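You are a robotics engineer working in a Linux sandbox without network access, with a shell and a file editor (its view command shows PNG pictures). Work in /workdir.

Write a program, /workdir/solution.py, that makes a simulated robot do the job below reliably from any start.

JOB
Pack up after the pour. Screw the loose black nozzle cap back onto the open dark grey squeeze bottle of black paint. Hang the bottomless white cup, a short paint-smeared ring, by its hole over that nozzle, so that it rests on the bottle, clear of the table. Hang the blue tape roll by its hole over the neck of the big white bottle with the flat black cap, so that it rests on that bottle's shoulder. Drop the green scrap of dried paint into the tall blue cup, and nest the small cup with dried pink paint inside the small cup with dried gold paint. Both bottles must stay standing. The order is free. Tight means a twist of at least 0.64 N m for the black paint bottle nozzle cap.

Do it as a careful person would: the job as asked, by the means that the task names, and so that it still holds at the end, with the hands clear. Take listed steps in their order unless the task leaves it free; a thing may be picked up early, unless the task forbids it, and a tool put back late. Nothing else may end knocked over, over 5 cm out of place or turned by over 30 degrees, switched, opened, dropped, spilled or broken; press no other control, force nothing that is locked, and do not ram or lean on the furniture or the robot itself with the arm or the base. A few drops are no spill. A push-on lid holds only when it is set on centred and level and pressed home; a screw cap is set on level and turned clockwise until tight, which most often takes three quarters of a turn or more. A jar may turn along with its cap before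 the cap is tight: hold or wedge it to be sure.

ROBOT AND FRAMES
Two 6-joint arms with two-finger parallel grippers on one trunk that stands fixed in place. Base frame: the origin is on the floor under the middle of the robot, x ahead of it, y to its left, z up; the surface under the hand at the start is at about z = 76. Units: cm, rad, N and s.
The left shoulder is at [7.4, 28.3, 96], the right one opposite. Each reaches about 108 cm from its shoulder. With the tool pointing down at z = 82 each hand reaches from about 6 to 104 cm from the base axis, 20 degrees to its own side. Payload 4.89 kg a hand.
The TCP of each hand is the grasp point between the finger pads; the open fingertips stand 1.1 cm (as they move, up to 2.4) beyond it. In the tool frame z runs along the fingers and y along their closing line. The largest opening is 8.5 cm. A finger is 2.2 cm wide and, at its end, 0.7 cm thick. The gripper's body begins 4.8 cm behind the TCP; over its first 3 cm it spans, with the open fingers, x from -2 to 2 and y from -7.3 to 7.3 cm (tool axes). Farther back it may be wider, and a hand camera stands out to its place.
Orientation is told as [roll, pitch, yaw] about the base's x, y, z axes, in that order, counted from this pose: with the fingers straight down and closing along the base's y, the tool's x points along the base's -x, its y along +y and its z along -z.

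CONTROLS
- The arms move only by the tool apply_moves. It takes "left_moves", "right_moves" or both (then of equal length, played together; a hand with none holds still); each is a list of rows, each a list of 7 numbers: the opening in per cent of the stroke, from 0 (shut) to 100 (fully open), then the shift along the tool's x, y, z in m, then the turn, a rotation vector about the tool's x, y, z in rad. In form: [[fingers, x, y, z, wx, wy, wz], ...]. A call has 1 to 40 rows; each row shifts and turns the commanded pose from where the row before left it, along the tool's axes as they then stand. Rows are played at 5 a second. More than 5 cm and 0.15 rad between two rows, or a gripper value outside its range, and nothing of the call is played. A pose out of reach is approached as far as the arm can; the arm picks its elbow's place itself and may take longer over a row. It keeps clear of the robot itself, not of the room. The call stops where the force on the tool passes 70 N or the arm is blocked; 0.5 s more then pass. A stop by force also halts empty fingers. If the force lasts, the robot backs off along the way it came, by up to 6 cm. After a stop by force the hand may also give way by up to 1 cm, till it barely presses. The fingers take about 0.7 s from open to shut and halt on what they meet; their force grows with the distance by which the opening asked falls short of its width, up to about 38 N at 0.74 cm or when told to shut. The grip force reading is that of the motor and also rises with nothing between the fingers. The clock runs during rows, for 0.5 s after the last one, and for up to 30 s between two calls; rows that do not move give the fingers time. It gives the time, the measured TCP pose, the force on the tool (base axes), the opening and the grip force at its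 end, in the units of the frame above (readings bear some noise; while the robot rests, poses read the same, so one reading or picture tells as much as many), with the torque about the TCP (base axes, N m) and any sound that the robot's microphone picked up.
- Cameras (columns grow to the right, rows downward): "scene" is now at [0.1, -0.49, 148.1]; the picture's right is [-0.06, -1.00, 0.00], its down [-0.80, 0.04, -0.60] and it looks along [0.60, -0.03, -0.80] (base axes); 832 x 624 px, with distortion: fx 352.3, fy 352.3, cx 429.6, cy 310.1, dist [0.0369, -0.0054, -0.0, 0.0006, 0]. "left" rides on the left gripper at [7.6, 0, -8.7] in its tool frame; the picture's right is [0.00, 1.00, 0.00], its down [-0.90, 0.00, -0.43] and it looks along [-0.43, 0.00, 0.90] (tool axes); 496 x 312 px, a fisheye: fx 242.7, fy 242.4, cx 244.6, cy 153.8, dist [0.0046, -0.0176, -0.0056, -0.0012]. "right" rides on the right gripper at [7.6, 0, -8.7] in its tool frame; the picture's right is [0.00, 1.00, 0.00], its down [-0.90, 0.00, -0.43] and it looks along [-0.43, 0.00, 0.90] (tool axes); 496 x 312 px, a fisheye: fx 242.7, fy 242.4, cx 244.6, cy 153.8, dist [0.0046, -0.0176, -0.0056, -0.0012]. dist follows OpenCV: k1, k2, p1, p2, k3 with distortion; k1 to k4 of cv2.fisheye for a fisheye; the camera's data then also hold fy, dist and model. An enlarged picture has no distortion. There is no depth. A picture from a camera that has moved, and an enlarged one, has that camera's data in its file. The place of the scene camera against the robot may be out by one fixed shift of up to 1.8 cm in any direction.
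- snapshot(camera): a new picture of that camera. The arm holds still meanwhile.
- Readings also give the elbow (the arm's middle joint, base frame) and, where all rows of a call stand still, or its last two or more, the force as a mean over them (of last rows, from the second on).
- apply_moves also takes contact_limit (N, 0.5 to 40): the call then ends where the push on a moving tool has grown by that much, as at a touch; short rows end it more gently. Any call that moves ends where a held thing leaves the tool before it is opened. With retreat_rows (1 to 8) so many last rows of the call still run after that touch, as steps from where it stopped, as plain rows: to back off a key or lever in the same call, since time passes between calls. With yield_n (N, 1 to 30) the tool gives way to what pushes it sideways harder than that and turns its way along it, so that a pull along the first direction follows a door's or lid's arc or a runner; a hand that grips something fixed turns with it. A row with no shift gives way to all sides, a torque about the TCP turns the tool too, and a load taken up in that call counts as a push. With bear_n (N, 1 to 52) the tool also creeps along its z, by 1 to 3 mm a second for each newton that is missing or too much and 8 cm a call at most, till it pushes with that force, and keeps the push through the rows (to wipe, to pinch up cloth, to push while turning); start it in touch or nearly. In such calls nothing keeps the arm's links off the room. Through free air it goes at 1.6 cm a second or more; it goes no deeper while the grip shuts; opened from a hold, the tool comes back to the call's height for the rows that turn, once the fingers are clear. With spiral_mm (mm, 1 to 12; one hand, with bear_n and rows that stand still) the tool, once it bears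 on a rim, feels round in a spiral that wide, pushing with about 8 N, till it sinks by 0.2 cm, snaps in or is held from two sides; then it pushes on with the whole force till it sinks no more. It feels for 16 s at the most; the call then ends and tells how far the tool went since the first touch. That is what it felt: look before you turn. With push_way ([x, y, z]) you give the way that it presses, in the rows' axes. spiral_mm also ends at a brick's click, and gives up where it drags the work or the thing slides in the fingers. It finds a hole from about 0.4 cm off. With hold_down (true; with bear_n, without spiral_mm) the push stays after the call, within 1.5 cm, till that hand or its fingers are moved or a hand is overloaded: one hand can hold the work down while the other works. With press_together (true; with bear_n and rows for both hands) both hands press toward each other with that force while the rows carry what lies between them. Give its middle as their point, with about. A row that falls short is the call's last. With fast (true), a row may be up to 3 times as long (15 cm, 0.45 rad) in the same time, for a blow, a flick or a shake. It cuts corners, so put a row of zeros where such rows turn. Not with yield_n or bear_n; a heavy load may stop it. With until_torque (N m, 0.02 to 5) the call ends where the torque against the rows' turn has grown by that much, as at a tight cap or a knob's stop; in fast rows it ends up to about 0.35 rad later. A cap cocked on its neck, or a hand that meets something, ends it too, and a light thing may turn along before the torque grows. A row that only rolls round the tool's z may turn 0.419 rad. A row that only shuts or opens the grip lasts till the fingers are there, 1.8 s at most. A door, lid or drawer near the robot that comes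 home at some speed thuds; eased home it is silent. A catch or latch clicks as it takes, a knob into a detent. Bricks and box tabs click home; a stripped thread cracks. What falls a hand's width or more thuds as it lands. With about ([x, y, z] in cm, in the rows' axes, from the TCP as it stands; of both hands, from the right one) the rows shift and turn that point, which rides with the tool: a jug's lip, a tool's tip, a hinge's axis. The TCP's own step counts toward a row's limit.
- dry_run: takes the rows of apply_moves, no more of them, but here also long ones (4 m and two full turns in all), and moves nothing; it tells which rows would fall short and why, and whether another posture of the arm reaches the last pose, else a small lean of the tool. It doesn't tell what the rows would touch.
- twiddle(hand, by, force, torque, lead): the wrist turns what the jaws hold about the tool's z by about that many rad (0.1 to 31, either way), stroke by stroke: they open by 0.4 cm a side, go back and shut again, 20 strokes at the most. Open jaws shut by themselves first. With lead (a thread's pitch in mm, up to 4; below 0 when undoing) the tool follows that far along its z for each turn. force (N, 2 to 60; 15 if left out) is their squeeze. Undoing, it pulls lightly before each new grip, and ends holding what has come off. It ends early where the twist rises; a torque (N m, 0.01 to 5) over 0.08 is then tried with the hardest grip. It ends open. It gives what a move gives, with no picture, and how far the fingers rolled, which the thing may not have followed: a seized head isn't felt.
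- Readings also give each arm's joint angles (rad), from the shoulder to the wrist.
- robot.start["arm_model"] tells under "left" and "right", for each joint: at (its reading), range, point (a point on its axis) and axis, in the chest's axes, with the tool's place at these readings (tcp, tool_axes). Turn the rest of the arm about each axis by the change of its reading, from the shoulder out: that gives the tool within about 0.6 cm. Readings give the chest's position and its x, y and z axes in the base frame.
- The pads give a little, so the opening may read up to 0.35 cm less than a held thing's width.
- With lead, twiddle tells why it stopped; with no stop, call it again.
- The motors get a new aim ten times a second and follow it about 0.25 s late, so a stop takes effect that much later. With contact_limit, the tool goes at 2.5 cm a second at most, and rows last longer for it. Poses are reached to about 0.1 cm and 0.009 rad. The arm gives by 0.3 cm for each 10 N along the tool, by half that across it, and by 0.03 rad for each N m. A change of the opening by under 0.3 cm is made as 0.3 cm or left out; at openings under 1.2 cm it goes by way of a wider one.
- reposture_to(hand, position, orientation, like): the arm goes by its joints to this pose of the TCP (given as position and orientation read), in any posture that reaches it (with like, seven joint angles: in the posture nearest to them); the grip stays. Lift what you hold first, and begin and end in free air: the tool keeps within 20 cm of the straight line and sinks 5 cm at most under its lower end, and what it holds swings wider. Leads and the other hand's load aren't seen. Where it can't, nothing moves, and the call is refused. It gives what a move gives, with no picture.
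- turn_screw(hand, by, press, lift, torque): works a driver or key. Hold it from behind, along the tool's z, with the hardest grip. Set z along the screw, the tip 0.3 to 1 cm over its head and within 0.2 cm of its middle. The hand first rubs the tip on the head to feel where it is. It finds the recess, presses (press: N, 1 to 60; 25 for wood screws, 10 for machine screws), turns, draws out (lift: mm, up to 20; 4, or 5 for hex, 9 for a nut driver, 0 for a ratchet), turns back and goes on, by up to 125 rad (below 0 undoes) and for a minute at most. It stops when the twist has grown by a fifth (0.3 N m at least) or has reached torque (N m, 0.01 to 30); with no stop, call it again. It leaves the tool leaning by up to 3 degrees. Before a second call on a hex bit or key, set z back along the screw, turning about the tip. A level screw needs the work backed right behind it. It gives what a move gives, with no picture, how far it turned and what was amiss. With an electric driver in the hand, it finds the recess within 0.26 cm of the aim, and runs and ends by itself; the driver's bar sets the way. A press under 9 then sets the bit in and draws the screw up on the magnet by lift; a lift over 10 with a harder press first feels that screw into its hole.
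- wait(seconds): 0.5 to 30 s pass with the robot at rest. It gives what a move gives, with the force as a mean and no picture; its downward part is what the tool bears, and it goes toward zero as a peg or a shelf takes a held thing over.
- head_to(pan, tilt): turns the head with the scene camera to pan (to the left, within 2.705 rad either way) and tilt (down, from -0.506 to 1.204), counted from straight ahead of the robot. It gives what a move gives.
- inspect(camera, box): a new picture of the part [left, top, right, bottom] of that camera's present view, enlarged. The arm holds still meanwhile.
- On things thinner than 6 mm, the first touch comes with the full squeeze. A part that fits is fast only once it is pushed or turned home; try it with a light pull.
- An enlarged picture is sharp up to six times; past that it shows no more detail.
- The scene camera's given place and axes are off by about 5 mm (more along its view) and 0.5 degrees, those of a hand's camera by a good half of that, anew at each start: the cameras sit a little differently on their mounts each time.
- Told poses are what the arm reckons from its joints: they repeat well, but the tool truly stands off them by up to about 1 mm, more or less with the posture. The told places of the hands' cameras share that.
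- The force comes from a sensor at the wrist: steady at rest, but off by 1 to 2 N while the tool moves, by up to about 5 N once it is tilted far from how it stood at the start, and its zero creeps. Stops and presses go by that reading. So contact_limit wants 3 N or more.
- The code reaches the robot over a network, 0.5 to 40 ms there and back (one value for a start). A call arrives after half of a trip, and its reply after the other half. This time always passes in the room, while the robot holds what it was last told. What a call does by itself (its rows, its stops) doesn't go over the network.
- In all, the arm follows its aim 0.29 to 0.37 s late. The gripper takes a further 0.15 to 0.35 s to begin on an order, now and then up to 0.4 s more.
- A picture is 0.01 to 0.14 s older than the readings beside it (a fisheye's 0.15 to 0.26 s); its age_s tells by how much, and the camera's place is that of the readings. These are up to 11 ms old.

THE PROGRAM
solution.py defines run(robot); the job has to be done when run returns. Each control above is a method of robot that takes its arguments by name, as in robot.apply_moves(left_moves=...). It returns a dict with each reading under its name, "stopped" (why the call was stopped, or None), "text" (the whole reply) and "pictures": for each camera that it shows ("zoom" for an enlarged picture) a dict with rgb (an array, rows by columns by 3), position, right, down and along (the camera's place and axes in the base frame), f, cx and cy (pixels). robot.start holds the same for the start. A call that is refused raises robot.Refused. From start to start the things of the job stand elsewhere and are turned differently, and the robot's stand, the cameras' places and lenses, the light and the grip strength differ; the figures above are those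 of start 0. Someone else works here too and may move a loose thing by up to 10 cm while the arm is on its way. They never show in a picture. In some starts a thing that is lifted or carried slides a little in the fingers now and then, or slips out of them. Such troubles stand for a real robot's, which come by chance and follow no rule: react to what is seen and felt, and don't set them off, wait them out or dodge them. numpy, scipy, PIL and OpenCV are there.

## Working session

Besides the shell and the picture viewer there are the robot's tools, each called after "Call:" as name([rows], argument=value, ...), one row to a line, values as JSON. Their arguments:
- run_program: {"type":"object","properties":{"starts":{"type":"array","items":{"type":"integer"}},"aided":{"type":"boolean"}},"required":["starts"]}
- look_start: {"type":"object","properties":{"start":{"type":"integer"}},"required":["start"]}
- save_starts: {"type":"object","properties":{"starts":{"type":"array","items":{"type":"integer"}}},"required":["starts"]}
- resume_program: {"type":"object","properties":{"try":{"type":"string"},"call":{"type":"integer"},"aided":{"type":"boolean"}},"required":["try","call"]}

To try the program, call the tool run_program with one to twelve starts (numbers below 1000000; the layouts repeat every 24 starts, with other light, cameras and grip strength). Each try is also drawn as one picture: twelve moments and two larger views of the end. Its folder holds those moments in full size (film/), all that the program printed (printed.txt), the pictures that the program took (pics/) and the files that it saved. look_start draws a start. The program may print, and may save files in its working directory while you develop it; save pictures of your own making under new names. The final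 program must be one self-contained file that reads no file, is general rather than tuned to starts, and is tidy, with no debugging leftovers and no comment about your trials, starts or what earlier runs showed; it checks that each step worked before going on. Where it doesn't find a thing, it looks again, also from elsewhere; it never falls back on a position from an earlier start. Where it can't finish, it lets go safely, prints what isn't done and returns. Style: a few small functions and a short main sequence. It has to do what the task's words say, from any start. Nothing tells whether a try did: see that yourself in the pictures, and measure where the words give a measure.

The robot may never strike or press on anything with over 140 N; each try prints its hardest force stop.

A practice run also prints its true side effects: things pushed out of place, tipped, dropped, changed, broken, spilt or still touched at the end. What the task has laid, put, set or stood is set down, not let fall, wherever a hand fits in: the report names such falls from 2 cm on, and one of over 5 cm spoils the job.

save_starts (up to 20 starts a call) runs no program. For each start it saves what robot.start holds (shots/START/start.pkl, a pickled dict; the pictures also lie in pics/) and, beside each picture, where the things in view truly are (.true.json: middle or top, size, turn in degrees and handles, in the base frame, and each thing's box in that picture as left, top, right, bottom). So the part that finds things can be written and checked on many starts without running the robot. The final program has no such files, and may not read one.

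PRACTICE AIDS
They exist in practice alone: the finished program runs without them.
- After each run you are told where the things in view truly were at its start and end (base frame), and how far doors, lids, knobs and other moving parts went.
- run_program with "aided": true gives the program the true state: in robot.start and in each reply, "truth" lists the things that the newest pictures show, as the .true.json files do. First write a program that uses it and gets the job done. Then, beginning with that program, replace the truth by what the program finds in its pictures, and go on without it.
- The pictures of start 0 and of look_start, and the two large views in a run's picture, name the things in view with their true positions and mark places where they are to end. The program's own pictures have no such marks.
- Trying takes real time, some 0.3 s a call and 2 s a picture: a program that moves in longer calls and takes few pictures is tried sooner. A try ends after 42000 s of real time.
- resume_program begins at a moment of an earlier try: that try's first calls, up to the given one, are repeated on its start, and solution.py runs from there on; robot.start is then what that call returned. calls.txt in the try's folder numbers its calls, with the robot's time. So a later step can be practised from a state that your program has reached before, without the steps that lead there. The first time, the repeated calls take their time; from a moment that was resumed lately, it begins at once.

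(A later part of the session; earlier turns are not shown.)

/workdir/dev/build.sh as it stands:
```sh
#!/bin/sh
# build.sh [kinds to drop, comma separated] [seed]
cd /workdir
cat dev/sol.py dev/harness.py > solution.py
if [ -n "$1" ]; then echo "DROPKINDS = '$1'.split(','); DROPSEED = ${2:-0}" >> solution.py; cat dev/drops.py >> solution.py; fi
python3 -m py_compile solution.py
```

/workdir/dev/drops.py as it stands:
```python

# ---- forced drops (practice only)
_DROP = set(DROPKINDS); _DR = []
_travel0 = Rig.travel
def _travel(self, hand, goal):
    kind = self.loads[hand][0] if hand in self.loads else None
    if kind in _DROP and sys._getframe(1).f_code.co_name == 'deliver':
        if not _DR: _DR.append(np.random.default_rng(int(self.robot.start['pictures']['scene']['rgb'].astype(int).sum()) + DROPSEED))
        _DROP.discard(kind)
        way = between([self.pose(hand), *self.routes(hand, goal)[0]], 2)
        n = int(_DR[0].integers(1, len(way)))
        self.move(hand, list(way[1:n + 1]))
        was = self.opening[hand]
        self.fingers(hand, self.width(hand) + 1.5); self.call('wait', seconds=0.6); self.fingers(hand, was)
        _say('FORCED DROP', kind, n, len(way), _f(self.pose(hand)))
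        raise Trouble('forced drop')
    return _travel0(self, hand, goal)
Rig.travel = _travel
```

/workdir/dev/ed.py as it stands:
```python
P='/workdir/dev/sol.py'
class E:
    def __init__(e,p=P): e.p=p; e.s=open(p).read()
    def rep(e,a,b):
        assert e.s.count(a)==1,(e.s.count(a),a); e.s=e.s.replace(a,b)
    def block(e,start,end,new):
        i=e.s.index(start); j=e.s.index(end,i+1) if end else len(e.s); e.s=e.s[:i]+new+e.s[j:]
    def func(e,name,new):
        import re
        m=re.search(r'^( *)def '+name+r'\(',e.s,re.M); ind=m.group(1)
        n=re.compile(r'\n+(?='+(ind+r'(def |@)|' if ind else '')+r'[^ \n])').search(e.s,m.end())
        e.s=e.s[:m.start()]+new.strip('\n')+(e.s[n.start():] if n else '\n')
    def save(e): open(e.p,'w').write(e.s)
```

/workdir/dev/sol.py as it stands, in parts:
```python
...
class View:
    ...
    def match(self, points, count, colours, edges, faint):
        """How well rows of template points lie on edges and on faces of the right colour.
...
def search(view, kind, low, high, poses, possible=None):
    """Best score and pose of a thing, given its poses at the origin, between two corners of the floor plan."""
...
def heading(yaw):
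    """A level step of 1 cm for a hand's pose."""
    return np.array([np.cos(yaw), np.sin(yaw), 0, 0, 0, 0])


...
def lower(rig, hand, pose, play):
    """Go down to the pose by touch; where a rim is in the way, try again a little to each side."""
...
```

Call:
run_program(starts=[72,73,74,75,76,77,78,79,80,81,82,83], aided=true)

```text
start 72: the program ran to its end; ended at 319 s after 202 calls; force stops 0; side effects: none; picture: runs/037_start72/film.png
truly, at the start (base frame, cm): black paint bottle middle [40.0, 10.0, 86.4], turned -90.0 degrees; bottomless plastic cup middle [85.0, 10.0, 86.8], turned -90.0 degrees; masking tape middle [35.0, -27.0, 77.2], turned -90.0 degrees; bottle of titanium white acrylic middle [42.0, -10.0, 88.4], turned -90.0 degrees; dried paint skin middle [28.9, 21.9, 76.6], turned 0.0 degrees; blue rinsing cup middle [42.0, 25.0, 81.5], turned -90.0 degrees; used cup with dried pink paint middle [29.0, 2.0, 79.0], turned -90.0 degrees; used cup with dried gold paint middle [29.0, -12.0, 79.0], turned -90.0 degrees; titanium white acrylic cap middle [42.0, -10.0, 100.3], turned -90.0 degrees; black paint bottle nozzle cap middle [39.0, 38.0, 78.3], turned -90.0 degrees
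truly, at the end (base frame, cm): black paint bottle middle [39.8, 9.8, 86.4], turned -90.0 degrees; bottomless plastic cup middle [39.8, 9.8, 96.1], turned -113.0 degrees; masking tape middle [42.0, -9.9, 98.2], turned -76.0 degrees; bottle of titanium white acrylic middle [42.0, -10.0, 88.4], turned -90.0 degrees; dried paint skin middle [42.0, 25.1, 77.0], turned 89.0 degrees; blue rinsing cup middle [42.0, 25.0, 81.5], turned -90.0 degrees; used cup with dried pink paint middle [28.9, -12.0, 81.2], turned -110.0 degrees; used cup with dried gold paint middle [28.9, -12.0, 79.0], turned -93.0 degrees; white mixing cup middle [60.0, -56.0, 80.8], turned -90.0 degrees; titanium white acrylic cap middle [42.0, -10.0, 100.3], turned -90.0 degrees; wooden stir stick middle [58.0, -67.0, 76.1], turned -8.0 degrees
truly, parts that move: paint spinner turns from 0 (shut) to 360 (open) degrees: -0 at the start, -0 to -0 on the way, -0 at the end
All done.

start 73: the program ran to its end; ended at 328 s after 210 calls; force stops 0; side effects: none; picture: runs/037_start73/film.png
truly, at the start (base frame, cm): black paint bottle middle [50.0, 15.0, 86.4], turned -90.0 degrees; bottomless plastic cup middle [95.0, 15.0, 86.8], turned -90.0 degrees; masking tape middle [45.0, -22.0, 77.2], turned -90.0 degrees; bottle of titanium white acrylic middle [52.0, -5.0, 88.4], turned -90.0 degrees; dried paint skin middle [38.9, 26.9, 76.6], turned 0.0 degrees; blue rinsing cup middle [52.0, 30.0, 81.5], turned -90.0 degrees; used cup with dried pink paint middle [39.0, 7.0, 79.0], turned -90.0 degrees; used cup with dried gold paint middle [39.0, -7.0, 79.0], turned -90.0 degrees; titanium white acrylic cap middle [52.0, -5.0, 100.3], turned -90.0 degrees
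truly, at the end (base frame, cm): black paint bottle middle [49.8, 14.9, 86.4], turned -90.0 degrees; bottomless plastic cup middle [49.8, 14.9, 96.0], turned -92.0 degrees; masking tape middle [52.0, -5.0, 98.2], turned -77.0 degrees; bottle of titanium white acrylic middle [52.0, -5.0, 88.4], turned -90.0 degrees; dried paint skin middle [52.4, 29.9, 77.0], turned 95.0 degrees; blue rinsing cup middle [52.1, 30.1, 81.5], turned -90.0 degrees; used cup with dried pink paint middle [39.0, -7.0, 81.1], turned -119.0 degrees; used cup with dried gold paint middle [39.0, -7.0, 79.0], turned -91.0 degrees; black paint bottle nozzle cap middle [49.8, 14.9, 97.9], turned -26.0 degrees; white mixing cup middle [70.0, -51.0, 80.8], turned -90.0 degrees
truly, parts that move: paint spinner turns from 0 (shut) to 360 (open) degrees: -0 at the start, -0 to -0 on the way, 0 at the end
All done.

start 74: the program ran to its end; ended at 352 s after 225 calls; force stops 0; side effects: none; picture: runs/037_start74/film.png
truly, at the start (base frame, cm): black paint bottle middle [45.0, 5.0, 86.4], turned -90.0 degrees; bottomless plastic cup middle [90.0, 5.0, 86.8], turned -90.0 degrees; masking tape middle [40.0, -32.0, 77.2], turned -90.0 degrees; bottle of titanium white acrylic middle [47.0, -15.0, 88.4], turned -90.0 degrees; dried paint skin middle [33.9, 16.9, 76.6], turned 0.0 degrees; blue rinsing cup middle [47.0, 20.0, 81.5], turned -90.0 degrees; used cup with dried pink paint middle [34.0, -3.0, 79.0], turned -90.0 degrees; used cup with dried gold paint middle [34.0, -17.0, 79.0], turned -90.0 degrees; titanium white acrylic cap middle [47.0, -15.0, 100.3], turned -90.0 degrees; black paint bottle nozzle cap middle [44.0, 33.0, 78.3], turned -90.0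 degrees
truly, at the end (base frame, cm): black paint bottle middle [45.0, 4.9, 86.4], turned -90.0 degrees; bottomless plastic cup middle [45.0, 4.9, 96.0], turned -110.0 degrees; masking tape middle [47.0, -15.0, 97.9], turned -60.0 degrees; bottle of titanium white acrylic middle [47.0, -15.0, 88.4], turned -90.0 degrees; dried paint skin middle [48.5, 21.8, 78.8], turned -163.0 degrees; blue rinsing cup middle [47.0, 20.1, 81.5], turned -90.0 degrees; used cup with dried pink paint middle [33.8, -16.8, 81.1], turned -92.0 degrees; used cup with dried gold paint middle [33.8, -16.8, 79.0], turned -90.0 degrees; titanium white acrylic cap middle [47.0, -15.0, 100.3], turned -90.0 degrees; white mixing cup middle [65.0, -61.0, 80.8], turned -90.0 degrees
truly, parts that move: paint spinner turns from 0 (shut) to 360 (open) degrees: -0 at the start, -0 to -0 on the way, 0 at the end
Trouble with the pink: lost sight of the pink.
All done.

start 75: the program ran to its end; ended at 316 s after 204 calls; force stops 0; side effects: none; picture: runs/037_start75/film.png
truly, at the start (base frame, cm): black paint bottle middle [40.0, 15.0, 86.4], turned -90.0 degrees; bottomless plastic cup middle [85.0, 15.0, 86.8], turned -90.0 degrees; masking tape middle [35.0, -22.0, 77.2], turned -90.0 degrees; bottle of titanium white acrylic middle [42.0, -5.0, 88.4], turned -90.0 degrees; dried paint skin middle [28.9, 26.9, 76.6], turned 0.0 degrees; blue rinsing cup middle [42.0, 30.0, 81.5], turned -90.0 degrees; used cup with dried pink paint middle [29.0, 7.0, 79.0], turned -90.0 degrees; used cup with dried gold paint middle [29.0, -7.0, 79.0], turned -90.0 degrees; titanium white acrylic cap middle [42.0, -5.0, 100.3], turned -90.0 degrees
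truly, at the end (base frame, cm): black paint bottle middle [39.9, 15.1, 86.4], turned -90.0 degrees; bottomless plastic cup middle [39.9, 15.1, 96.1], turned -83.0 degrees; masking tape middle [42.0, -5.0, 98.1], turned -72.0 degrees; bottle of titanium white acrylic middle [42.0, -5.0, 88.4], turned -90.0 degrees; dried paint skin middle [42.1, 29.9, 77.0], turned 90.0 degrees; blue rinsing cup middle [41.9, 30.0, 81.5], turned -90.0 degrees; used cup with dried pink paint middle [29.0, -7.0, 81.2], turned -107.0 degrees; used cup with dried gold paint middle [29.0, -7.0, 79.0], turned -90.0 degrees; white mixing cup middle [60.0, -51.0, 80.8], turned -90.0 degrees; black paint bottle nozzle cap middle [39.9, 15.1, 97.8], turned -45.0 degrees; wooden stir stick middle [58.0, -62.0, 76.1], turned -8.0 degrees; wooden stir stick middle [59.0, -66.0, 76.1], turned 5.0 degrees
truly, parts that move: paint spinner turns from 0 (shut) to 360 (open) degrees: -0 at the start, -0 to -0 on the way, 0 at the end
All done.

start 76: the program ran to its end; ended at 330 s after 210 calls; force stops 0; side effects: none; picture: runs/037_start76/film.png
truly, at the start (base frame, cm): black paint bottle middle [50.0, 0.0, 86.4], turned -90.0 degrees; bottomless plastic cup middle [95.0, 0.0, 86.8], turned -90.0 degrees; masking tape middle [45.0, -37.0, 77.2], turned -90.0 degrees; bottle of titanium white acrylic middle [52.0, -20.0, 88.4], turned -90.0 degrees; dried paint skin middle [38.9, 11.9, 76.6], turned 0.0 degrees; blue rinsing cup middle [52.0, 15.0, 81.5], turned -90.0 degrees; used cup with dried pink paint middle [39.0, -8.0, 79.0], turned -90.0 degrees; used cup with dried gold paint middle [39.0, -22.0, 79.0], turned -90.0 degrees; titanium white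 acrylic cap middle [52.0, -20.0, 100.3], turned -90.0 degrees; black paint bottle nozzle cap middle [49.0, 28.0, 78.3], turned -90.0 degrees
truly, at the end (base frame, cm): black paint bottle middle [50.0, -0.3, 86.4], turned -90.0 degrees; bottomless plastic cup middle [50.0, -0.3, 96.0], turned -104.0 degrees; masking tape middle [52.0, -20.0, 98.2], turned -74.0 degrees; bottle of titanium white acrylic middle [52.0, -20.0, 88.4], turned -90.0 degrees; dried paint skin middle [52.0, 15.0, 77.0], turned 76.0 degrees; blue rinsing cup middle [52.0, 15.0, 81.5], turned -90.0 degrees; used cup with dried pink paint middle [39.0, -22.1, 81.2], turned -103.0 degrees; used cup with dried gold paint middle [39.0, -22.1, 79.0], turned -89.0 degrees; titanium white acrylic cap middle [52.0, -20.0, 100.3], turned -90.0 degrees
truly, parts that move: paint spinner turns from 0 (shut) to 360 (open) degrees: -0 at the start, -0 to -0 on the way, 0 at the end
All done.

start 77: the program ran to its end; ended at 318 s after 202 calls; force stops 0; side effects: none; picture: runs/037_start77/film.png
truly, at the start (base frame, cm): black paint bottle middle [40.0, 10.0, 86.4], turned -90.0 degrees; bottomless plastic cup middle [85.0, 10.0, 86.8], turned -90.0 degrees; masking tape middle [35.0, -27.0, 77.2], turned -90.0 degrees; bottle of titanium white acrylic middle [42.0, -10.0, 88.4], turned -90.0 degrees; dried paint skin middle [28.9, 21.9, 76.6], turned 0.0 degrees; blue rinsing cup middle [42.0, 25.0, 81.5], turned -90.0 degrees; used cup with dried pink paint middle [29.0, 2.0, 79.0], turned -90.0 degrees; used cup with dried gold paint middle [29.0, -12.0, 79.0], turned -90.0 degrees; titanium white acrylic cap middle [42.0, -10.0, 100.3], turned -90.0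 degrees; black paint bottle nozzle cap middle [39.0, 38.0, 78.3], turned -90.0 degrees
truly, at the end (base frame, cm): black paint bottle middle [40.1, 10.1, 86.4], turned -90.0 degrees; bottomless plastic cup middle [40.1, 10.1, 96.0], turned -106.0 degrees; masking tape middle [42.0, -10.0, 98.2], turned -72.0 degrees; bottle of titanium white acrylic middle [42.0, -10.0, 88.4], turned -90.0 degrees; dried paint skin middle [42.3, 24.8, 77.0], turned 89.0 degrees; blue rinsing cup middle [42.0, 25.0, 81.5], turned -90.0 degrees; used cup with dried pink paint middle [28.8, -11.8, 81.1], turned -97.0 degrees; used cup with dried gold paint middle [28.8, -11.8, 79.0], turned -97.0 degrees; white mixing cup middle [60.0, -56.0, 80.8], turned -90.0 degrees; titanium white acrylic cap middle [42.0, -10.0, 100.3], turned -90.0 degrees; wooden stir stick middle [58.0, -67.0, 76.1], turned -8.0 degrees
truly, parts that move: paint spinner turns from 0 (shut) to 360 (open) degrees: -0 at the start, -0 to -0 on the way, 0 at the end
All done.

start 78: the program ran to its end; ended at 326 s after 207 calls; force stops 0; side effects: none; picture: runs/037_start78/film.png
truly, at the start (base frame, cm): black paint bottle middle [40.0, 10.0, 86.4], turned -90.0 degrees; bottomless plastic cup middle [85.0, 10.0, 86.8], turned -90.0 degrees; masking tape middle [35.0, -27.0, 77.2], turned -90.0 degrees; bottle of titanium white acrylic middle [42.0, -10.0, 88.4], turned -90.0 degrees; dried paint skin middle [28.9, 21.9, 76.6], turned 0.0 degrees; blue rinsing cup middle [42.0, 25.0, 81.5], turned -90.0 degrees; used cup with dried pink paint middle [29.0, 2.0, 79.0], turned -90.0 degrees; used cup with dried gold paint middle [29.0, -12.0, 79.0], turned -90.0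 degrees; titanium white acrylic cap middle [42.0, -10.0, 100.3], turned -90.0 degrees
truly, at the end (base frame, cm): black paint bottle middle [40.0, 9.9, 86.4], turned -91.0 degrees; bottomless plastic cup middle [40.0, 9.9, 96.0], turned -109.0 degrees; masking tape middle [42.0, -10.0, 98.2], turned -75.0 degrees; bottle of titanium white acrylic middle [42.0, -10.0, 88.4], turned -90.0 degrees; dried paint skin middle [42.5, 24.8, 77.0], turned 92.0 degrees; blue rinsing cup middle [42.1, 25.0, 81.5], turned -90.0 degrees; used cup with dried pink paint middle [28.9, -11.6, 81.2], turned -100.0 degrees; used cup with dried gold paint middle [28.9, -11.6, 79.0], turned -90.0 degrees; white mixing cup middle [60.0, -56.0, 80.8], turned -90.0 degrees; titanium white acrylic cap middle [42.0, -10.0, 100.3], turned -90.0 degrees; wooden stir stick middle [58.0, -67.0, 76.1], turned -8.0 degrees
truly, parts that move: paint spinner turns from 0 (shut) to 360 (open) degrees: -0 at the start, -0 to -0 on the way, 0 at the end
All done.

start 79: the program ran to its end; ended at 312 s after 202 calls; force stops 0; side effects: none; picture: runs/037_start79/film.png
truly, at the start (base frame, cm): black paint bottle middle [50.0, 5.0, 86.4], turned -90.0 degrees; bottomless plastic cup middle [95.0, 5.0, 86.8], turned -90.0 degrees; masking tape middle [45.0, -32.0, 77.2], turned -90.0 degrees; bottle of titanium white acrylic middle [52.0, -15.0, 88.4], turned -90.0 degrees; dried paint skin middle [38.9, 16.9, 76.6], turned 0.0 degrees; blue rinsing cup middle [52.0, 20.0, 81.5], turned -90.0 degrees; used cup with dried pink paint middle [39.0, -3.0, 79.0], turned -90.0 degrees; used cup with dried gold paint middle [39.0, -17.0, 79.0], turned -90.0 degrees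; titanium white acrylic cap middle [52.0, -15.0, 100.3], turned -90.0 degrees
truly, at the end (base frame, cm): black paint bottle middle [50.0, 4.9, 86.4], turned -90.0 degrees; bottomless plastic cup middle [50.0, 4.9, 96.0], turned -116.0 degrees; masking tape middle [52.0, -15.0, 97.9], turned -60.0 degrees; bottle of titanium white acrylic middle [52.0, -15.0, 88.4], turned -90.0 degrees; dried paint skin middle [52.0, 19.9, 77.0], turned 78.0 degrees; blue rinsing cup middle [52.0, 20.0, 81.5], turned -90.0 degrees; used cup with dried pink paint middle [39.0, -17.1, 81.1], turned -107.0 degrees; used cup with dried gold paint middle [39.0, -17.1, 79.0], turned -88.0 degrees; titanium white acrylic cap middle [52.0, -15.0, 100.3], turned -90.0 degrees
truly, parts that move: paint spinner turns from 0 (shut) to 360 (open) degrees: -0 at the start, -0 to -0 on the way, 0 at the end
All done.

start 80: the program ran to its end; ended at 365 s after 231 calls; force stops 0; side effects: none; picture: runs/037_start80/film.png
truly, at the start (base frame, cm): black paint bottle middle [50.0, 5.0, 86.4], turned -90.0 degrees; bottomless plastic cup middle [95.0, 5.0, 86.8], turned -90.0 degrees; masking tape middle [45.0, -32.0, 77.2], turned -90.0 degrees; bottle of titanium white acrylic middle [52.0, -15.0, 88.4], turned -90.0 degrees; dried paint skin middle [38.9, 16.9, 76.6], turned 0.0 degrees; blue rinsing cup middle [52.0, 20.0, 81.5], turned -90.0 degrees; used cup with dried pink paint middle [39.0, -3.0, 79.0], turned -90.0 degrees; used cup with dried gold paint middle [39.0, -17.0, 79.0], turned -90.0 degrees; titanium white acrylic cap middle [52.0, -15.0, 100.3], turned -90.0 degrees; black paint bottle nozzle cap middle [49.0, 33.0, 78.3],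 turned -90.0 degrees
truly, at the end (base frame, cm): black paint bottle middle [50.2, 4.8, 86.4], turned -90.0 degrees; bottomless plastic cup middle [50.2, 4.8, 96.1], turned -119.0 degrees; masking tape middle [52.0, -15.0, 97.9], turned -60.0 degrees; bottle of titanium white acrylic middle [52.0, -15.0, 88.4], turned -90.0 degrees; dried paint skin middle [52.2, 19.8, 77.0], turned 74.0 degrees; blue rinsing cup middle [52.0, 20.0, 81.5], turned -90.0 degrees; used cup with dried pink paint middle [38.9, -17.2, 81.2], turned -103.0 degrees; used cup with dried gold paint middle [38.9, -17.2, 79.0], turned -90.0 degrees; titanium white acrylic cap middle [52.0, -15.0, 100.3], turned -90.0 degrees
truly, parts that move: paint spinner turns from 0 (shut) to 360 (open) degrees: -0 at the start, -0 to -0 on the way, 0 at the end
All done.

start 81: the program ran to its end; ended at 333 s after 207 calls; force stops 0; side effects: none; picture: runs/037_start81/film.png
truly, at the start (base frame, cm): black paint bottle middle [50.0, 10.0, 86.4], turned -90.0 degrees; bottomless plastic cup middle [95.0, 10.0, 86.8], turned -90.0 degrees; masking tape middle [45.0, -27.0, 77.2], turned -90.0 degrees; bottle of titanium white acrylic middle [52.0, -10.0, 88.4], turned -90.0 degrees; dried paint skin middle [38.9, 21.9, 76.6], turned 0.0 degrees; blue rinsing cup middle [52.0, 25.0, 81.5], turned -90.0 degrees; used cup with dried pink paint middle [39.0, 2.0, 79.0], turned -90.0 degrees; used cup with dried gold paint middle [39.0, -12.0, 79.0], turned -90.0 degrees; titanium white acrylic cap middle [52.0, -10.0, 100.3], turned -90.0 degrees
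truly, at the end (base frame, cm): black paint bottle middle [49.9, 10.1, 86.4], turned -90.0 degrees; bottomless plastic cup middle [49.9, 10.1, 96.0], turned -100.0 degrees; masking tape middle [52.0, -10.0, 98.1], turned -81.0 degrees; bottle of titanium white acrylic middle [52.0, -10.0, 88.4], turned -90.0 degrees; dried paint skin middle [52.0, 25.0, 77.0], turned 88.0 degrees; blue rinsing cup middle [52.0, 25.0, 81.5], turned -90.0 degrees; used cup with dried pink paint middle [39.1, -11.9, 81.1], turned -113.0 degrees; used cup with dried gold paint middle [39.1, -11.9, 79.0], turned -88.0 degrees
truly, parts that move: paint spinner turns from 0 (shut) to 360 (open) degrees: -0 at the start, -0 to 0.1 on the way, 0.1 at the end
All done.

start 82: the program ran to its end; ended at 332 s after 219 calls; force stops 0; side effects: none; picture: runs/037_start82/film.png
truly, at the start (base frame, cm): black paint bottle middle [50.0, 5.0, 86.4], turned -90.0 degrees; bottomless plastic cup middle [95.0, 5.0, 86.8], turned -90.0 degrees; masking tape middle [45.0, -32.0, 77.2], turned -90.0 degrees; bottle of titanium white acrylic middle [52.0, -15.0, 88.4], turned -90.0 degrees; dried paint skin middle [38.9, 16.9, 76.6], turned 0.0 degrees; blue rinsing cup middle [52.0, 20.0, 81.5], turned -90.0 degrees; used cup with dried pink paint middle [39.0, -3.0, 79.0], turned -90.0 degrees; used cup with dried gold paint middle [39.0, -17.0, 79.0], turned -90.0 degrees; titanium white acrylic cap middle [52.0, -15.0, 100.3], turned -90.0 degrees; black paint bottle nozzle cap middle [49.0, 33.0, 78.3], turned -90.0 degrees
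truly, at the end (base frame, cm): black paint bottle middle [50.1, 5.0, 86.4], turned -90.0 degrees; bottomless plastic cup middle [50.1, 5.0, 96.1], turned -117.0 degrees; masking tape middle [52.0, -15.0, 97.9], turned -60.0 degrees; bottle of titanium white acrylic middle [52.0, -15.0, 88.4], turned -90.0 degrees; dried paint skin middle [53.3, 18.9, 78.7], turned 11.0 degrees; blue rinsing cup middle [52.4, 20.0, 81.5], turned -90.0 degrees; used cup with dried pink paint middle [39.0, -17.1, 81.2], turned -104.0 degrees; used cup with dried gold paint middle [39.0, -17.1, 79.0], turned -88.0 degrees; titanium white acrylic cap middle [52.0, -15.0, 100.3], turned -90.0 degrees
truly, parts that move: paint spinner turns from 0 (shut) to 360 (open) degrees: -0 at the start, -0 to -0 on the way, 0 at the end
Trouble with the ring: lost sight of the ring.
All done.

start 83: the program ran to its end; ended at 355 s after 220 calls; force stops 0; side effects: none; picture: runs/037_start83/film.png
truly, at the start (base frame, cm): black paint bottle middle [50.0, 0.0, 86.4], turned -90.0 degrees; bottomless plastic cup middle [95.0, 0.0, 86.8], turned -90.0 degrees; masking tape middle [45.0, -37.0, 77.2], turned -90.0 degrees; bottle of titanium white acrylic middle [52.0, -20.0, 88.4], turned -90.0 degrees; dried paint skin middle [38.9, 11.9, 76.6], turned 0.0 degrees; blue rinsing cup middle [52.0, 15.0, 81.5], turned -90.0 degrees; used cup with dried pink paint middle [39.0, -8.0, 79.0], turned -90.0 degrees; used cup with dried gold paint middle [39.0, -22.0, 79.0], turned -90.0 degrees; titanium white acrylic cap middle [52.0, -20.0, 100.3], turned -90.0 degrees
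truly, at the end (base frame, cm): black paint bottle middle [50.0, -0.1, 86.4], turned -90.0 degrees; bottomless plastic cup middle [50.0, -0.1, 96.1], turned -97.0 degrees; masking tape middle [52.0, -20.0, 98.2], turned -75.0 degrees; bottle of titanium white acrylic middle [52.0, -20.0, 88.4], turned -90.0 degrees; dried paint skin middle [52.2, 14.9, 77.0], turned 72.0 degrees; blue rinsing cup middle [52.0, 15.0, 81.5], turned -90.0 degrees; used cup with dried pink paint middle [38.7, -22.1, 81.1], turned -103.0 degrees; used cup with dried gold paint middle [38.7, -22.1, 79.0], turned -84.0 degrees; titanium white acrylic cap middle [52.0, -20.0, 100.3], turned -90.0 degrees
truly, parts that move: paint spinner turns from 0 (shut) to 360 (open) degrees: -0 at the start, -0 to -0 on the way, -0 at the end
All done.
```

```bash
cd /workdir; python3 dev/story.py 'runs/037_*' | grep -v "^==" | cut -c1-200; for s in 74 82; do echo == $s; grep -B9 -m1 "lost sight" runs/037_start$s/log.txt | awk '{$1=$1};1' | cut -c1-150; done; for s in 80 83; do echo == $s; grep -E "^ *(bring|lower|deliver|approach|twist) " runs/037_start$s/log.txt | awk '{printf "%s%s%s ", $1, ($1=="bring"?$2:""), $NF}'; echo; done
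```

```text
   pink#30 !lost sight of pink @(-2.0,-12.0,79.0,t0) deliver#62 OK
   ring#150 !lost sight of ring @(37.3,1.7,86.8,t0) deliver#179 OK
== 74
choose (right,[34.79 -5.70 82.30 0.14 0.00 0.26]) room [2.99] marks [57.00 51.75]
#34 move right [35.31 -7.02 92.16 0.13 0.00 0.26] w 3.0 0.1 F [0.0, 0.0, 0.6]
track pink 1 (0.64,[34.07 -2.78 78.97 0.00 0.00 1.00]) ERR [0.07 0.22 -0.03] tilt 0/0
loosen pink (0.64,[34.07 -2.78 78.97 0.00 0.00 1.00]) ERR [0.07 0.22 -0.03] tilt 0/0
#36 move right [34.96 -6.00 86.38 0.14 -0.00 0.26] w 3.0 0.0 F [0.9, 0.1, 0.3]
track pink 1 (0,None)
track pink 11 (0.23,[43.07 -6.93 78.97 0.00 0.00 1.00]) ERR [0.07 0.07 -0.03] tilt 0/0
loosen pink (0,None)
#38 move right [35.15 -6.83 92.14 0.14 -0.00 0.26] w 3.0 0.0 F [0.3, 0.2, -0.4]
!! approach Trouble('lost sight of the pink')
== 82
choose (left,[94.38 2.73 89.31 -0.14 -0.26 -0.26]) room [1.49] marks [62.12 52.00]
#154 move left [92.25 4.69 98.95 -0.14 -0.26 -0.26] w 3.04 0.0 F [-0.4, 0.3, -0.2]
track ring 1 (0.53,[95.04 5.03 86.78 0.00 0.00 1.00]) ERR [0.04 0.03 -0.02] tilt 0/0
loosen ring (0.53,[95.04 5.03 86.78 0.00 0.00 1.00]) ERR [0.04 0.03 -0.02] tilt 0/0
#156 move left [93.08 3.45 93.12 -0.14 -0.27 -0.26] w 3.04 0.1 F [-0.6, 1.1, 0.0]
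track ring 1 (0.08,[95.15 2.91 86.78 0.00 0.00 1.00]) ERR [7.75 -3.79 -0.02] tilt 0/0
track ring 11 (0.19,[87.77 6.54 86.78 0.00 0.00 1.00]) ERR [0.37 -0.16 -0.02] tilt 0/0
loosen ring (0.08,[95.15 2.91 86.78 0.00 0.00 1.00]) ERR [7.75 -3.79 -0.02] tilt 0/0
#158 move left [91.75 4.70 98.84 -0.14 -0.27 -0.26] w 3.04 0.0 F [0.0, 0.4, -0.4]
!! approach Trouble('lost sight of the ring')
== 80
bring(pink)t=40 approacht=40 delivert=60 lowert=64 bring(scrap)t=93 approacht=93 delivert=110 lowert=114 bring(cap)t=141 approacht=141 delivert=157 lowert=161 lowert=190 twistt=214 approacht=214 approacht=231 bring(ring)t=290 approacht=290 delivert=306 lowert=310 bring(tape)t=325 approacht=325 delivert=347 lowert=350 
== 83
bring(pink)t=40 approacht=40 delivert=61 lowert=64 lowert=93 bring(scrap)t=121 approacht=121 delivert=138 lowert=142 bring(cap)t=171 approacht=171 delivert=187 lowert=192 twistt=208 approacht=208 approacht=224 bring(ring)t=285 approacht=285 delivert=302 lowert=306 bring(tape)t=321 approacht=321 delivert=337 lowert=341 
```

```bash
cd /workdir && awk '/bring \(cap/{f=1} /twist/{f=0} f' runs/037_start80/log.txt | awk '/deliver/{g=1} g' | awk '{$1=$1};1' | cut -c1-128 | sed 's/stopped in row.*//' ; echo; awk '/bring \(pink/{f=1} /bring \(scrap/{f=0} f' runs/037_start83/log.txt | awk '/deliver/{g=1} g' | awk '{$1=$1};1' | cut -c1-128 | sed 's/stopped in row.*//' | head -34
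```

```text
deliver (left) #106 t=157
choose (left,[49.98 4.99 98.08 0.00 0.00 -0.52]) room [7.11] marks [62.00 51.75]
#109 move left [52.61 3.37 105.91 0.00 0.00 -0.52] w 5.08 27.9 F [-0.7, 0.9, -0.5]
see_load (left) #109 t=161
held [-0.09 -0.00 0.11 -0.00 0.00 -1.00] ERR [0.09 -0.08 -0.10] tilt 0/0
track black 1 (0.55,[50.04 5.02 86.40 0.00 0.00 1.00]) ERR [0.04 0.02 0.00] tilt 0/0
lower (left,[49.96 5.06 98.11 0.00 -0.00 -0.52],0.45) #110 t=161
#111 move left [50.01 5.07 105.21 0.00 0.00 -0.53] w 5.08 27.7 F [0.0, 0.4, -0.2]
#112 move left [50.01 5.06 99.58 0.01 -0.01 -0.52] w 5.08 27.8 F [-0.4, 0.2, 0.3]
#113 move left [49.95 5.06 99.07 -0.01 -0.00 -0.52] w 5.08 27.4 F [-0.5, -0.1, 0.7] 
#114 move left [49.97 5.09 99.07 0.00 0.00 -0.53] w 5.08 28.0 F [-0.5, 0.8, 1.1] 
#115 move left [49.92 5.01 99.07 0.00 0.00 -0.52] w 5.08 27.2 F [-0.6, 0.3, 0.7] 
#116 move left [50.02 5.10 99.07 0.00 -0.00 -0.53] w 5.08 28.3 F [-0.4, 0.5, 1.3] 
#117 move left [49.80 5.09 99.07 0.00 -0.00 -0.53] w 5.08 27.6 F [-0.5, 0.3, 0.8] 
#118 move left [50.14 4.98 99.03 -0.00 0.01 -0.53] w 5.08 28.0 F [-0.6, 0.7, -0.2] 
#119 move left [49.92 5.22 99.08 -0.00 -0.00 -0.52] w 5.08 27.6 F [-0.3, 0.9, 0.6] 
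#120 move left [49.84 4.93 99.08 -0.00 -0.00 -0.52] w 5.08 27.4 F [-0.4, 0.1, 0.5] 
#121 move left [50.17 5.09 99.07 0.00 0.00 -0.53] w 5.08 27.3 F [0.1, 0.1, 1.0] 
#122 move left [49.81 5.09 99.06 0.00 0.00 -0.52] w 5.08 27.5 F [-0.7, 0.6, 0.9] 
#123 move left [49.90 5.12 106.07 -0.00 -0.00 -0.53] w 5.08 27.5 F [-0.1, 0.2, -0.7]
choose (left,[49.96 5.06 98.11 0.00 -0.00 -0.52]) room [7.13] marks [62.00 51.75]
#126 move left [52.62 3.60 106.14 -0.00 -0.00 -0.53] w 5.08 27.3 F [-0.5, 0.6, -0.4]
see_load (left) #126 t=190
held [-0.07 0.02 0.12 -0.00 0.00 -1.00] ERR [0.09 -0.02 -0.18] tilt 0/0
track black 1 (0.55,[50.02 5.00 86.40 0.00 0.00 1.00]) ERR [0.02 -0.00 0.00] tilt 0/0
lower (left,[49.95 5.02 98.12 0.00 -0.00 -0.52],0.45) #127 t=190
#128 move left [49.97 5.00 105.17 -0.00 -0.00 -0.52] w 5.08 27.5 F [-0.3, 0.2, -0.1]
#129 move left [49.99 5.00 99.65 0.01 0.00 -0.53] w 5.08 27.4 F [-0.3, 0.3, 0.4]
#130 move left [49.90 5.01 99.05 -0.00 -0.01 -0.52] w 5.08 27.6 F [-0.2, 0.2, 0.9] 
#131 move left [49.91 5.00 99.06 0.00 0.00 -0.52] w 5.08 27.8 F [-0.5, 0.2, 0.6] 
#132 move left [49.93 4.92 99.05 -0.00 -0.01 -0.53] w 5.08 28.0 F [-0.4, 0.0, 0.8] 
#133 move left [50.06 5.12 99.07 0.00 -0.00 -0.52] w 5.08 27.7 F [-0.4, 0.5, 1.0] 
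#134 move left [49.79 5.01 99.06 0.00 -0.00 -0.52] w 5.08 27.4 F [-0.3, 0.2, 0.8] 
#135 move left [50.11 4.92 98.13 0.00 -0.00 -0.52] w 5.08 27.8 F [0.1, 0.3, 0.1]
let_go (left) #135 t=207
#136 fingers left [50.11 4.92 98.14 0.00 -0.00 -0.52] w 6.47 0.1 F [-0.4, 0.4, 0.0]
#137 move left [50.07 4.93 106.09 0.00 -0.00 -0.52] w 6.47 0.1 F [-0.4, 0.3, -0.7]
arrived (cap) #137 t=210
#139 move left [40.23 52.01 114.07 0.00 0.00 -0.01] w 6.47 0.1 F [-0.3, 0.0, 0.0]
track cap 0.45 (0.52,[50.19 4.78 98.00 0.00 0.00 1.00]) ERR [-0.01 -0.02 -0.10] tilt 0/0
-> True

deliver (right) #42 t=61
choose (right,[38.98 -24.68 84.37 0.14 0.01 0.00]) room [4.11] marks [62.12 46.75]
#45 move right [41.98 -24.72 92.36 0.14 0.01 0.00] w 0.56 38.5 F [0.6, 0.2, 0.6]
see_load (right) #45 t=64
held [-0.07 2.34 3.68 0.00 0.16 -0.99] ERR [0.02 0.11 -0.06] tilt 1/2
track gold 1 (0.66,[39.02 -22.04 78.97 0.00 0.00 1.00]) ERR [0.02 -0.04 -0.03] tilt 0/0
lower (right,[38.96 -24.87 84.31 0.14 0.00 0.00],0.80) #46 t=64
#47 move right [39.00 -24.80 91.28 0.14 0.01 0.00] w 0.56 38.0 F [1.1, 0.4, 0.3]
#48 move right [38.99 -24.79 85.96 0.14 -0.00 0.00] w 0.51 38.5 F [0.4, 0.0, 0.7]
#49 move right [38.99 -24.94 85.18 0.14 0.00 0.00] w 0.51 38.4 F [0.4, 0.5, 0.1] 
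#50 move right [38.93 -24.81 85.21 0.14 0.00 0.00] w 0.51 38.8 F [0.7, 0.6, 0.8] 
#51 move right [38.91 -25.01 85.18 0.14 0.00 0.00] w 0.51 37.8 F [1.2, 0.0, 1.0] 
#52 move right [39.00 -24.78 85.19 0.14 0.00 0.00] w 0.51 39.0 F [0.7, 0.2, 0.4] 
#53 move right [38.86 -24.88 85.21 0.14 0.00 0.00] w 0.51 38.0 F [0.8, 0.3, 0.4] 
#54 move right [39.08 -24.98 85.16 0.14 0.00 0.00] w 0.51 38.5 F [0.6, -0.2, 0.4] 
#55 move right [38.95 -24.70 85.18 0.14 0.00 0.00] w 0.51 38.8 F [0.7, 0.0, 1.1] 
#56 move right [38.91 -25.02 85.18 0.14 0.00 0.00] w 0.51 38.6 F [0.7, 0.0, 0.3] 
#57 move right [39.13 -24.78 85.21 0.14 0.00 0.00] w 0.51 38.6 F [0.8, 0.4, 0.7] 
#58 move right [38.80 -24.77 85.18 0.14 0.00 0.00] w 0.51 38.2 F [0.9, 0.5, 0.7] 
#59 move right [38.88 -24.97 92.33 0.14 0.00 -0.00] w 0.51 38.6 F [0.8, -0.1, -0.2]
choose (right,[38.96 -24.87 84.31 0.14 0.00 0.00]) room [4.23] marks [62.12 46.75]
#62 move right [42.00 -24.83 92.35 0.14 0.00 -0.00] w 0.51 38.4 F [0.3, 0.1, -0.1]
see_load (right) #62 t=93
held [-0.02 2.30 4.26 0.01 0.16 -0.99] ERR [0.03 0.03 0.04] tilt 1/1
track gold 1 (0.66,[38.72 -21.96 78.97 0.00 0.00 1.00]) ERR [0.12 -0.06 -0.03] tilt 0/0
lower (right,[38.72 -24.84 84.90 0.14 0.01 0.00],0.80) #63 t=93
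#64 move right [38.68 -24.85 91.87 0.14 0.01 -0.00] w 0.51 38.6 F [1.0, 0.4, 0.2]
#65 move right [38.75 -24.86 86.60 0.14 0.01 0.01] w 0.51 39.1 F [0.7, -0.1, 0.5]
#66 move right [38.77 -24.83 85.13 0.14 0.00 -0.00] w 0.51 38.6 F [0.7, 0.1, 0.9] 
let_go (right) #66 t=100
#67 fingers right [38.76 -24.83 85.13 0.14 0.00 -0.00] w 1.47 0.1 F [0.7, 0.4, 0.4]
#68 move right [38.74 -24.93 93.21 0.14 0.00 -0.00] w 1.47 0.1 F [0.4, 0.3, -0.1]
arrived (pink) #68 t=103
#70 move right [40.01 -51.99 113.88 0.00 0.00 -0.00] w 1.47 0.1 F [0.4, 0.7, -0.4]
```

```bash
cd /workdir && python3 - <<'E'
import glob,re,numpy as np
for d in sorted(glob.glob('runs/03[167]_*')):
    L=open(d+'/log.txt').read(); m=re.search(r'bring \(cap.*?twist',L,re.S)
    if not m: continue
    t=m[0]; out=[]
    for part in t.split('lower (')[1:]:
        aim=np.array(re.match(r'\w+,\[(\S+) (\S+)',part).groups(),float)
        mv=re.findall(r'#\d+ move \w+ \[(\S+) (\S+) (\S+)',part.split('let_go')[0].split('choose')[0])[2:]
        if mv: out.append(f"{len(mv)}:{(np.array(mv[-1][:2],float)-aim).round(2)}")
    h=re.findall(r'held .* ERR \[(\S+) (\S+)',t); b=re.findall(r'track black 1 .* ERR \[(\S+) (\S+)',t)
    print(d[-2:],' '.join(out),'| err',(np.array(h[-1],float)-np.array(b[-1],float)).round(2) if h and b else '',end='\n')
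E
```

```text
54 1:[ 0.04 -0.07] | err [0.08 0.  ]
55 4:[0.06 0.11] | err [ 0.08 -0.05]
56 10:[-0.17  0.11] | err [-0.12  0.14]
57 3:[ 0.04 -0.08] | err [0.16 0.07]
59 1:[0.02 0.  ] | err [ 0.04 -0.09]
60 6:[ 0.15 -0.02] | err [ 0.03 -0.08]
61 1:[-0.05 -0.03] | err [0.01 0.  ]
62 1:[0.02 0.  ] | err [ 0.03 -0.06]
63 1:[-0.04 -0.01] | err [0.04 0.05]
64 6:[ 0.12 -0.09] | err [ 0.12 -0.06]
65 3:[ 0.08 -0.06] | err [ 0.04 -0.  ]
66 1:[-0.02  0.02] | err [0.02 0.  ]
67 2:[-0.03  0.  ] | err [-0.06 -0.07]
68 1:[0.05 0.02] | err [ 0.   -0.04]
69 1:[ 0.07 -0.01] | err [0.08 0.  ]
70 1:[ 0.07 -0.01] | err [ 0.05 -0.03]
71 4:[0.14 0.11] | err [ 0.07 -0.05]
72 1:[ 0.01 -0.08] | err [ 0.01 -0.12]
73 2:[-0.02 -0.01] | err [ 0.07 -0.01]
74 1:[0.01 0.  ] | err [ 0.11 -0.01]
75 3:[ 0.05 -0.05] | err [-0.04 -0.06]
76 9:[ 0.22 -0.01] | err [ 0.14 -0.01]
77 1:[-0.08  0.  ] | err [ 0.13 -0.04]
78 6:[ 0.05 -0.07] | err [ 0.1  -0.08]
79 1:[-0.02  0.05] | err [0.06 0.  ]
80 11:[-0.06  0.06] 6:[ 0.16 -0.1 ] | err [ 0.07 -0.02]
81 6:[ 0.12 -0.05] | err [ 0.08 -0.07]
82 1:[0. 0.] | err [-0.07 -0.03]
83 2:[ 0.   -0.01] | err [ 0.07 -0.05]
```

```bash
cd /workdir && python3 - <<'E'
import sys; sys.path.insert(0,'dev')
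from ed import E
e=E()
e.rep('''def lower(rig, hand, pose, play):
    """Go down to the pose by touch; where a rim is in the way, try again a little to each side."""''','''def lower(rig, hand, pose, play, spacing):
    """Go down to the pose by touch; where a rim is in the way, try again at points spaced round it."""''')
e.rep("aim = pose + 0.07 * np.sqrt(i) * heading(2.4 * i)","aim = pose + spacing * np.sqrt(i) * heading(2.4 * i)")
e.rep('''    for _ in range(5):
        base = rig.things[goal.base]''','''    for spacing in (0.07, 0.09, 0.11, 0.08, 0.13):
        base = rig.things[goal.base]''')
e.rep("lower(rig, hand, pose, goal.play)","lower(rig, hand, pose, goal.play, spacing)")
e.save()
E
sh dev/build.sh ring,cap 5
```

```text
(no output)
```

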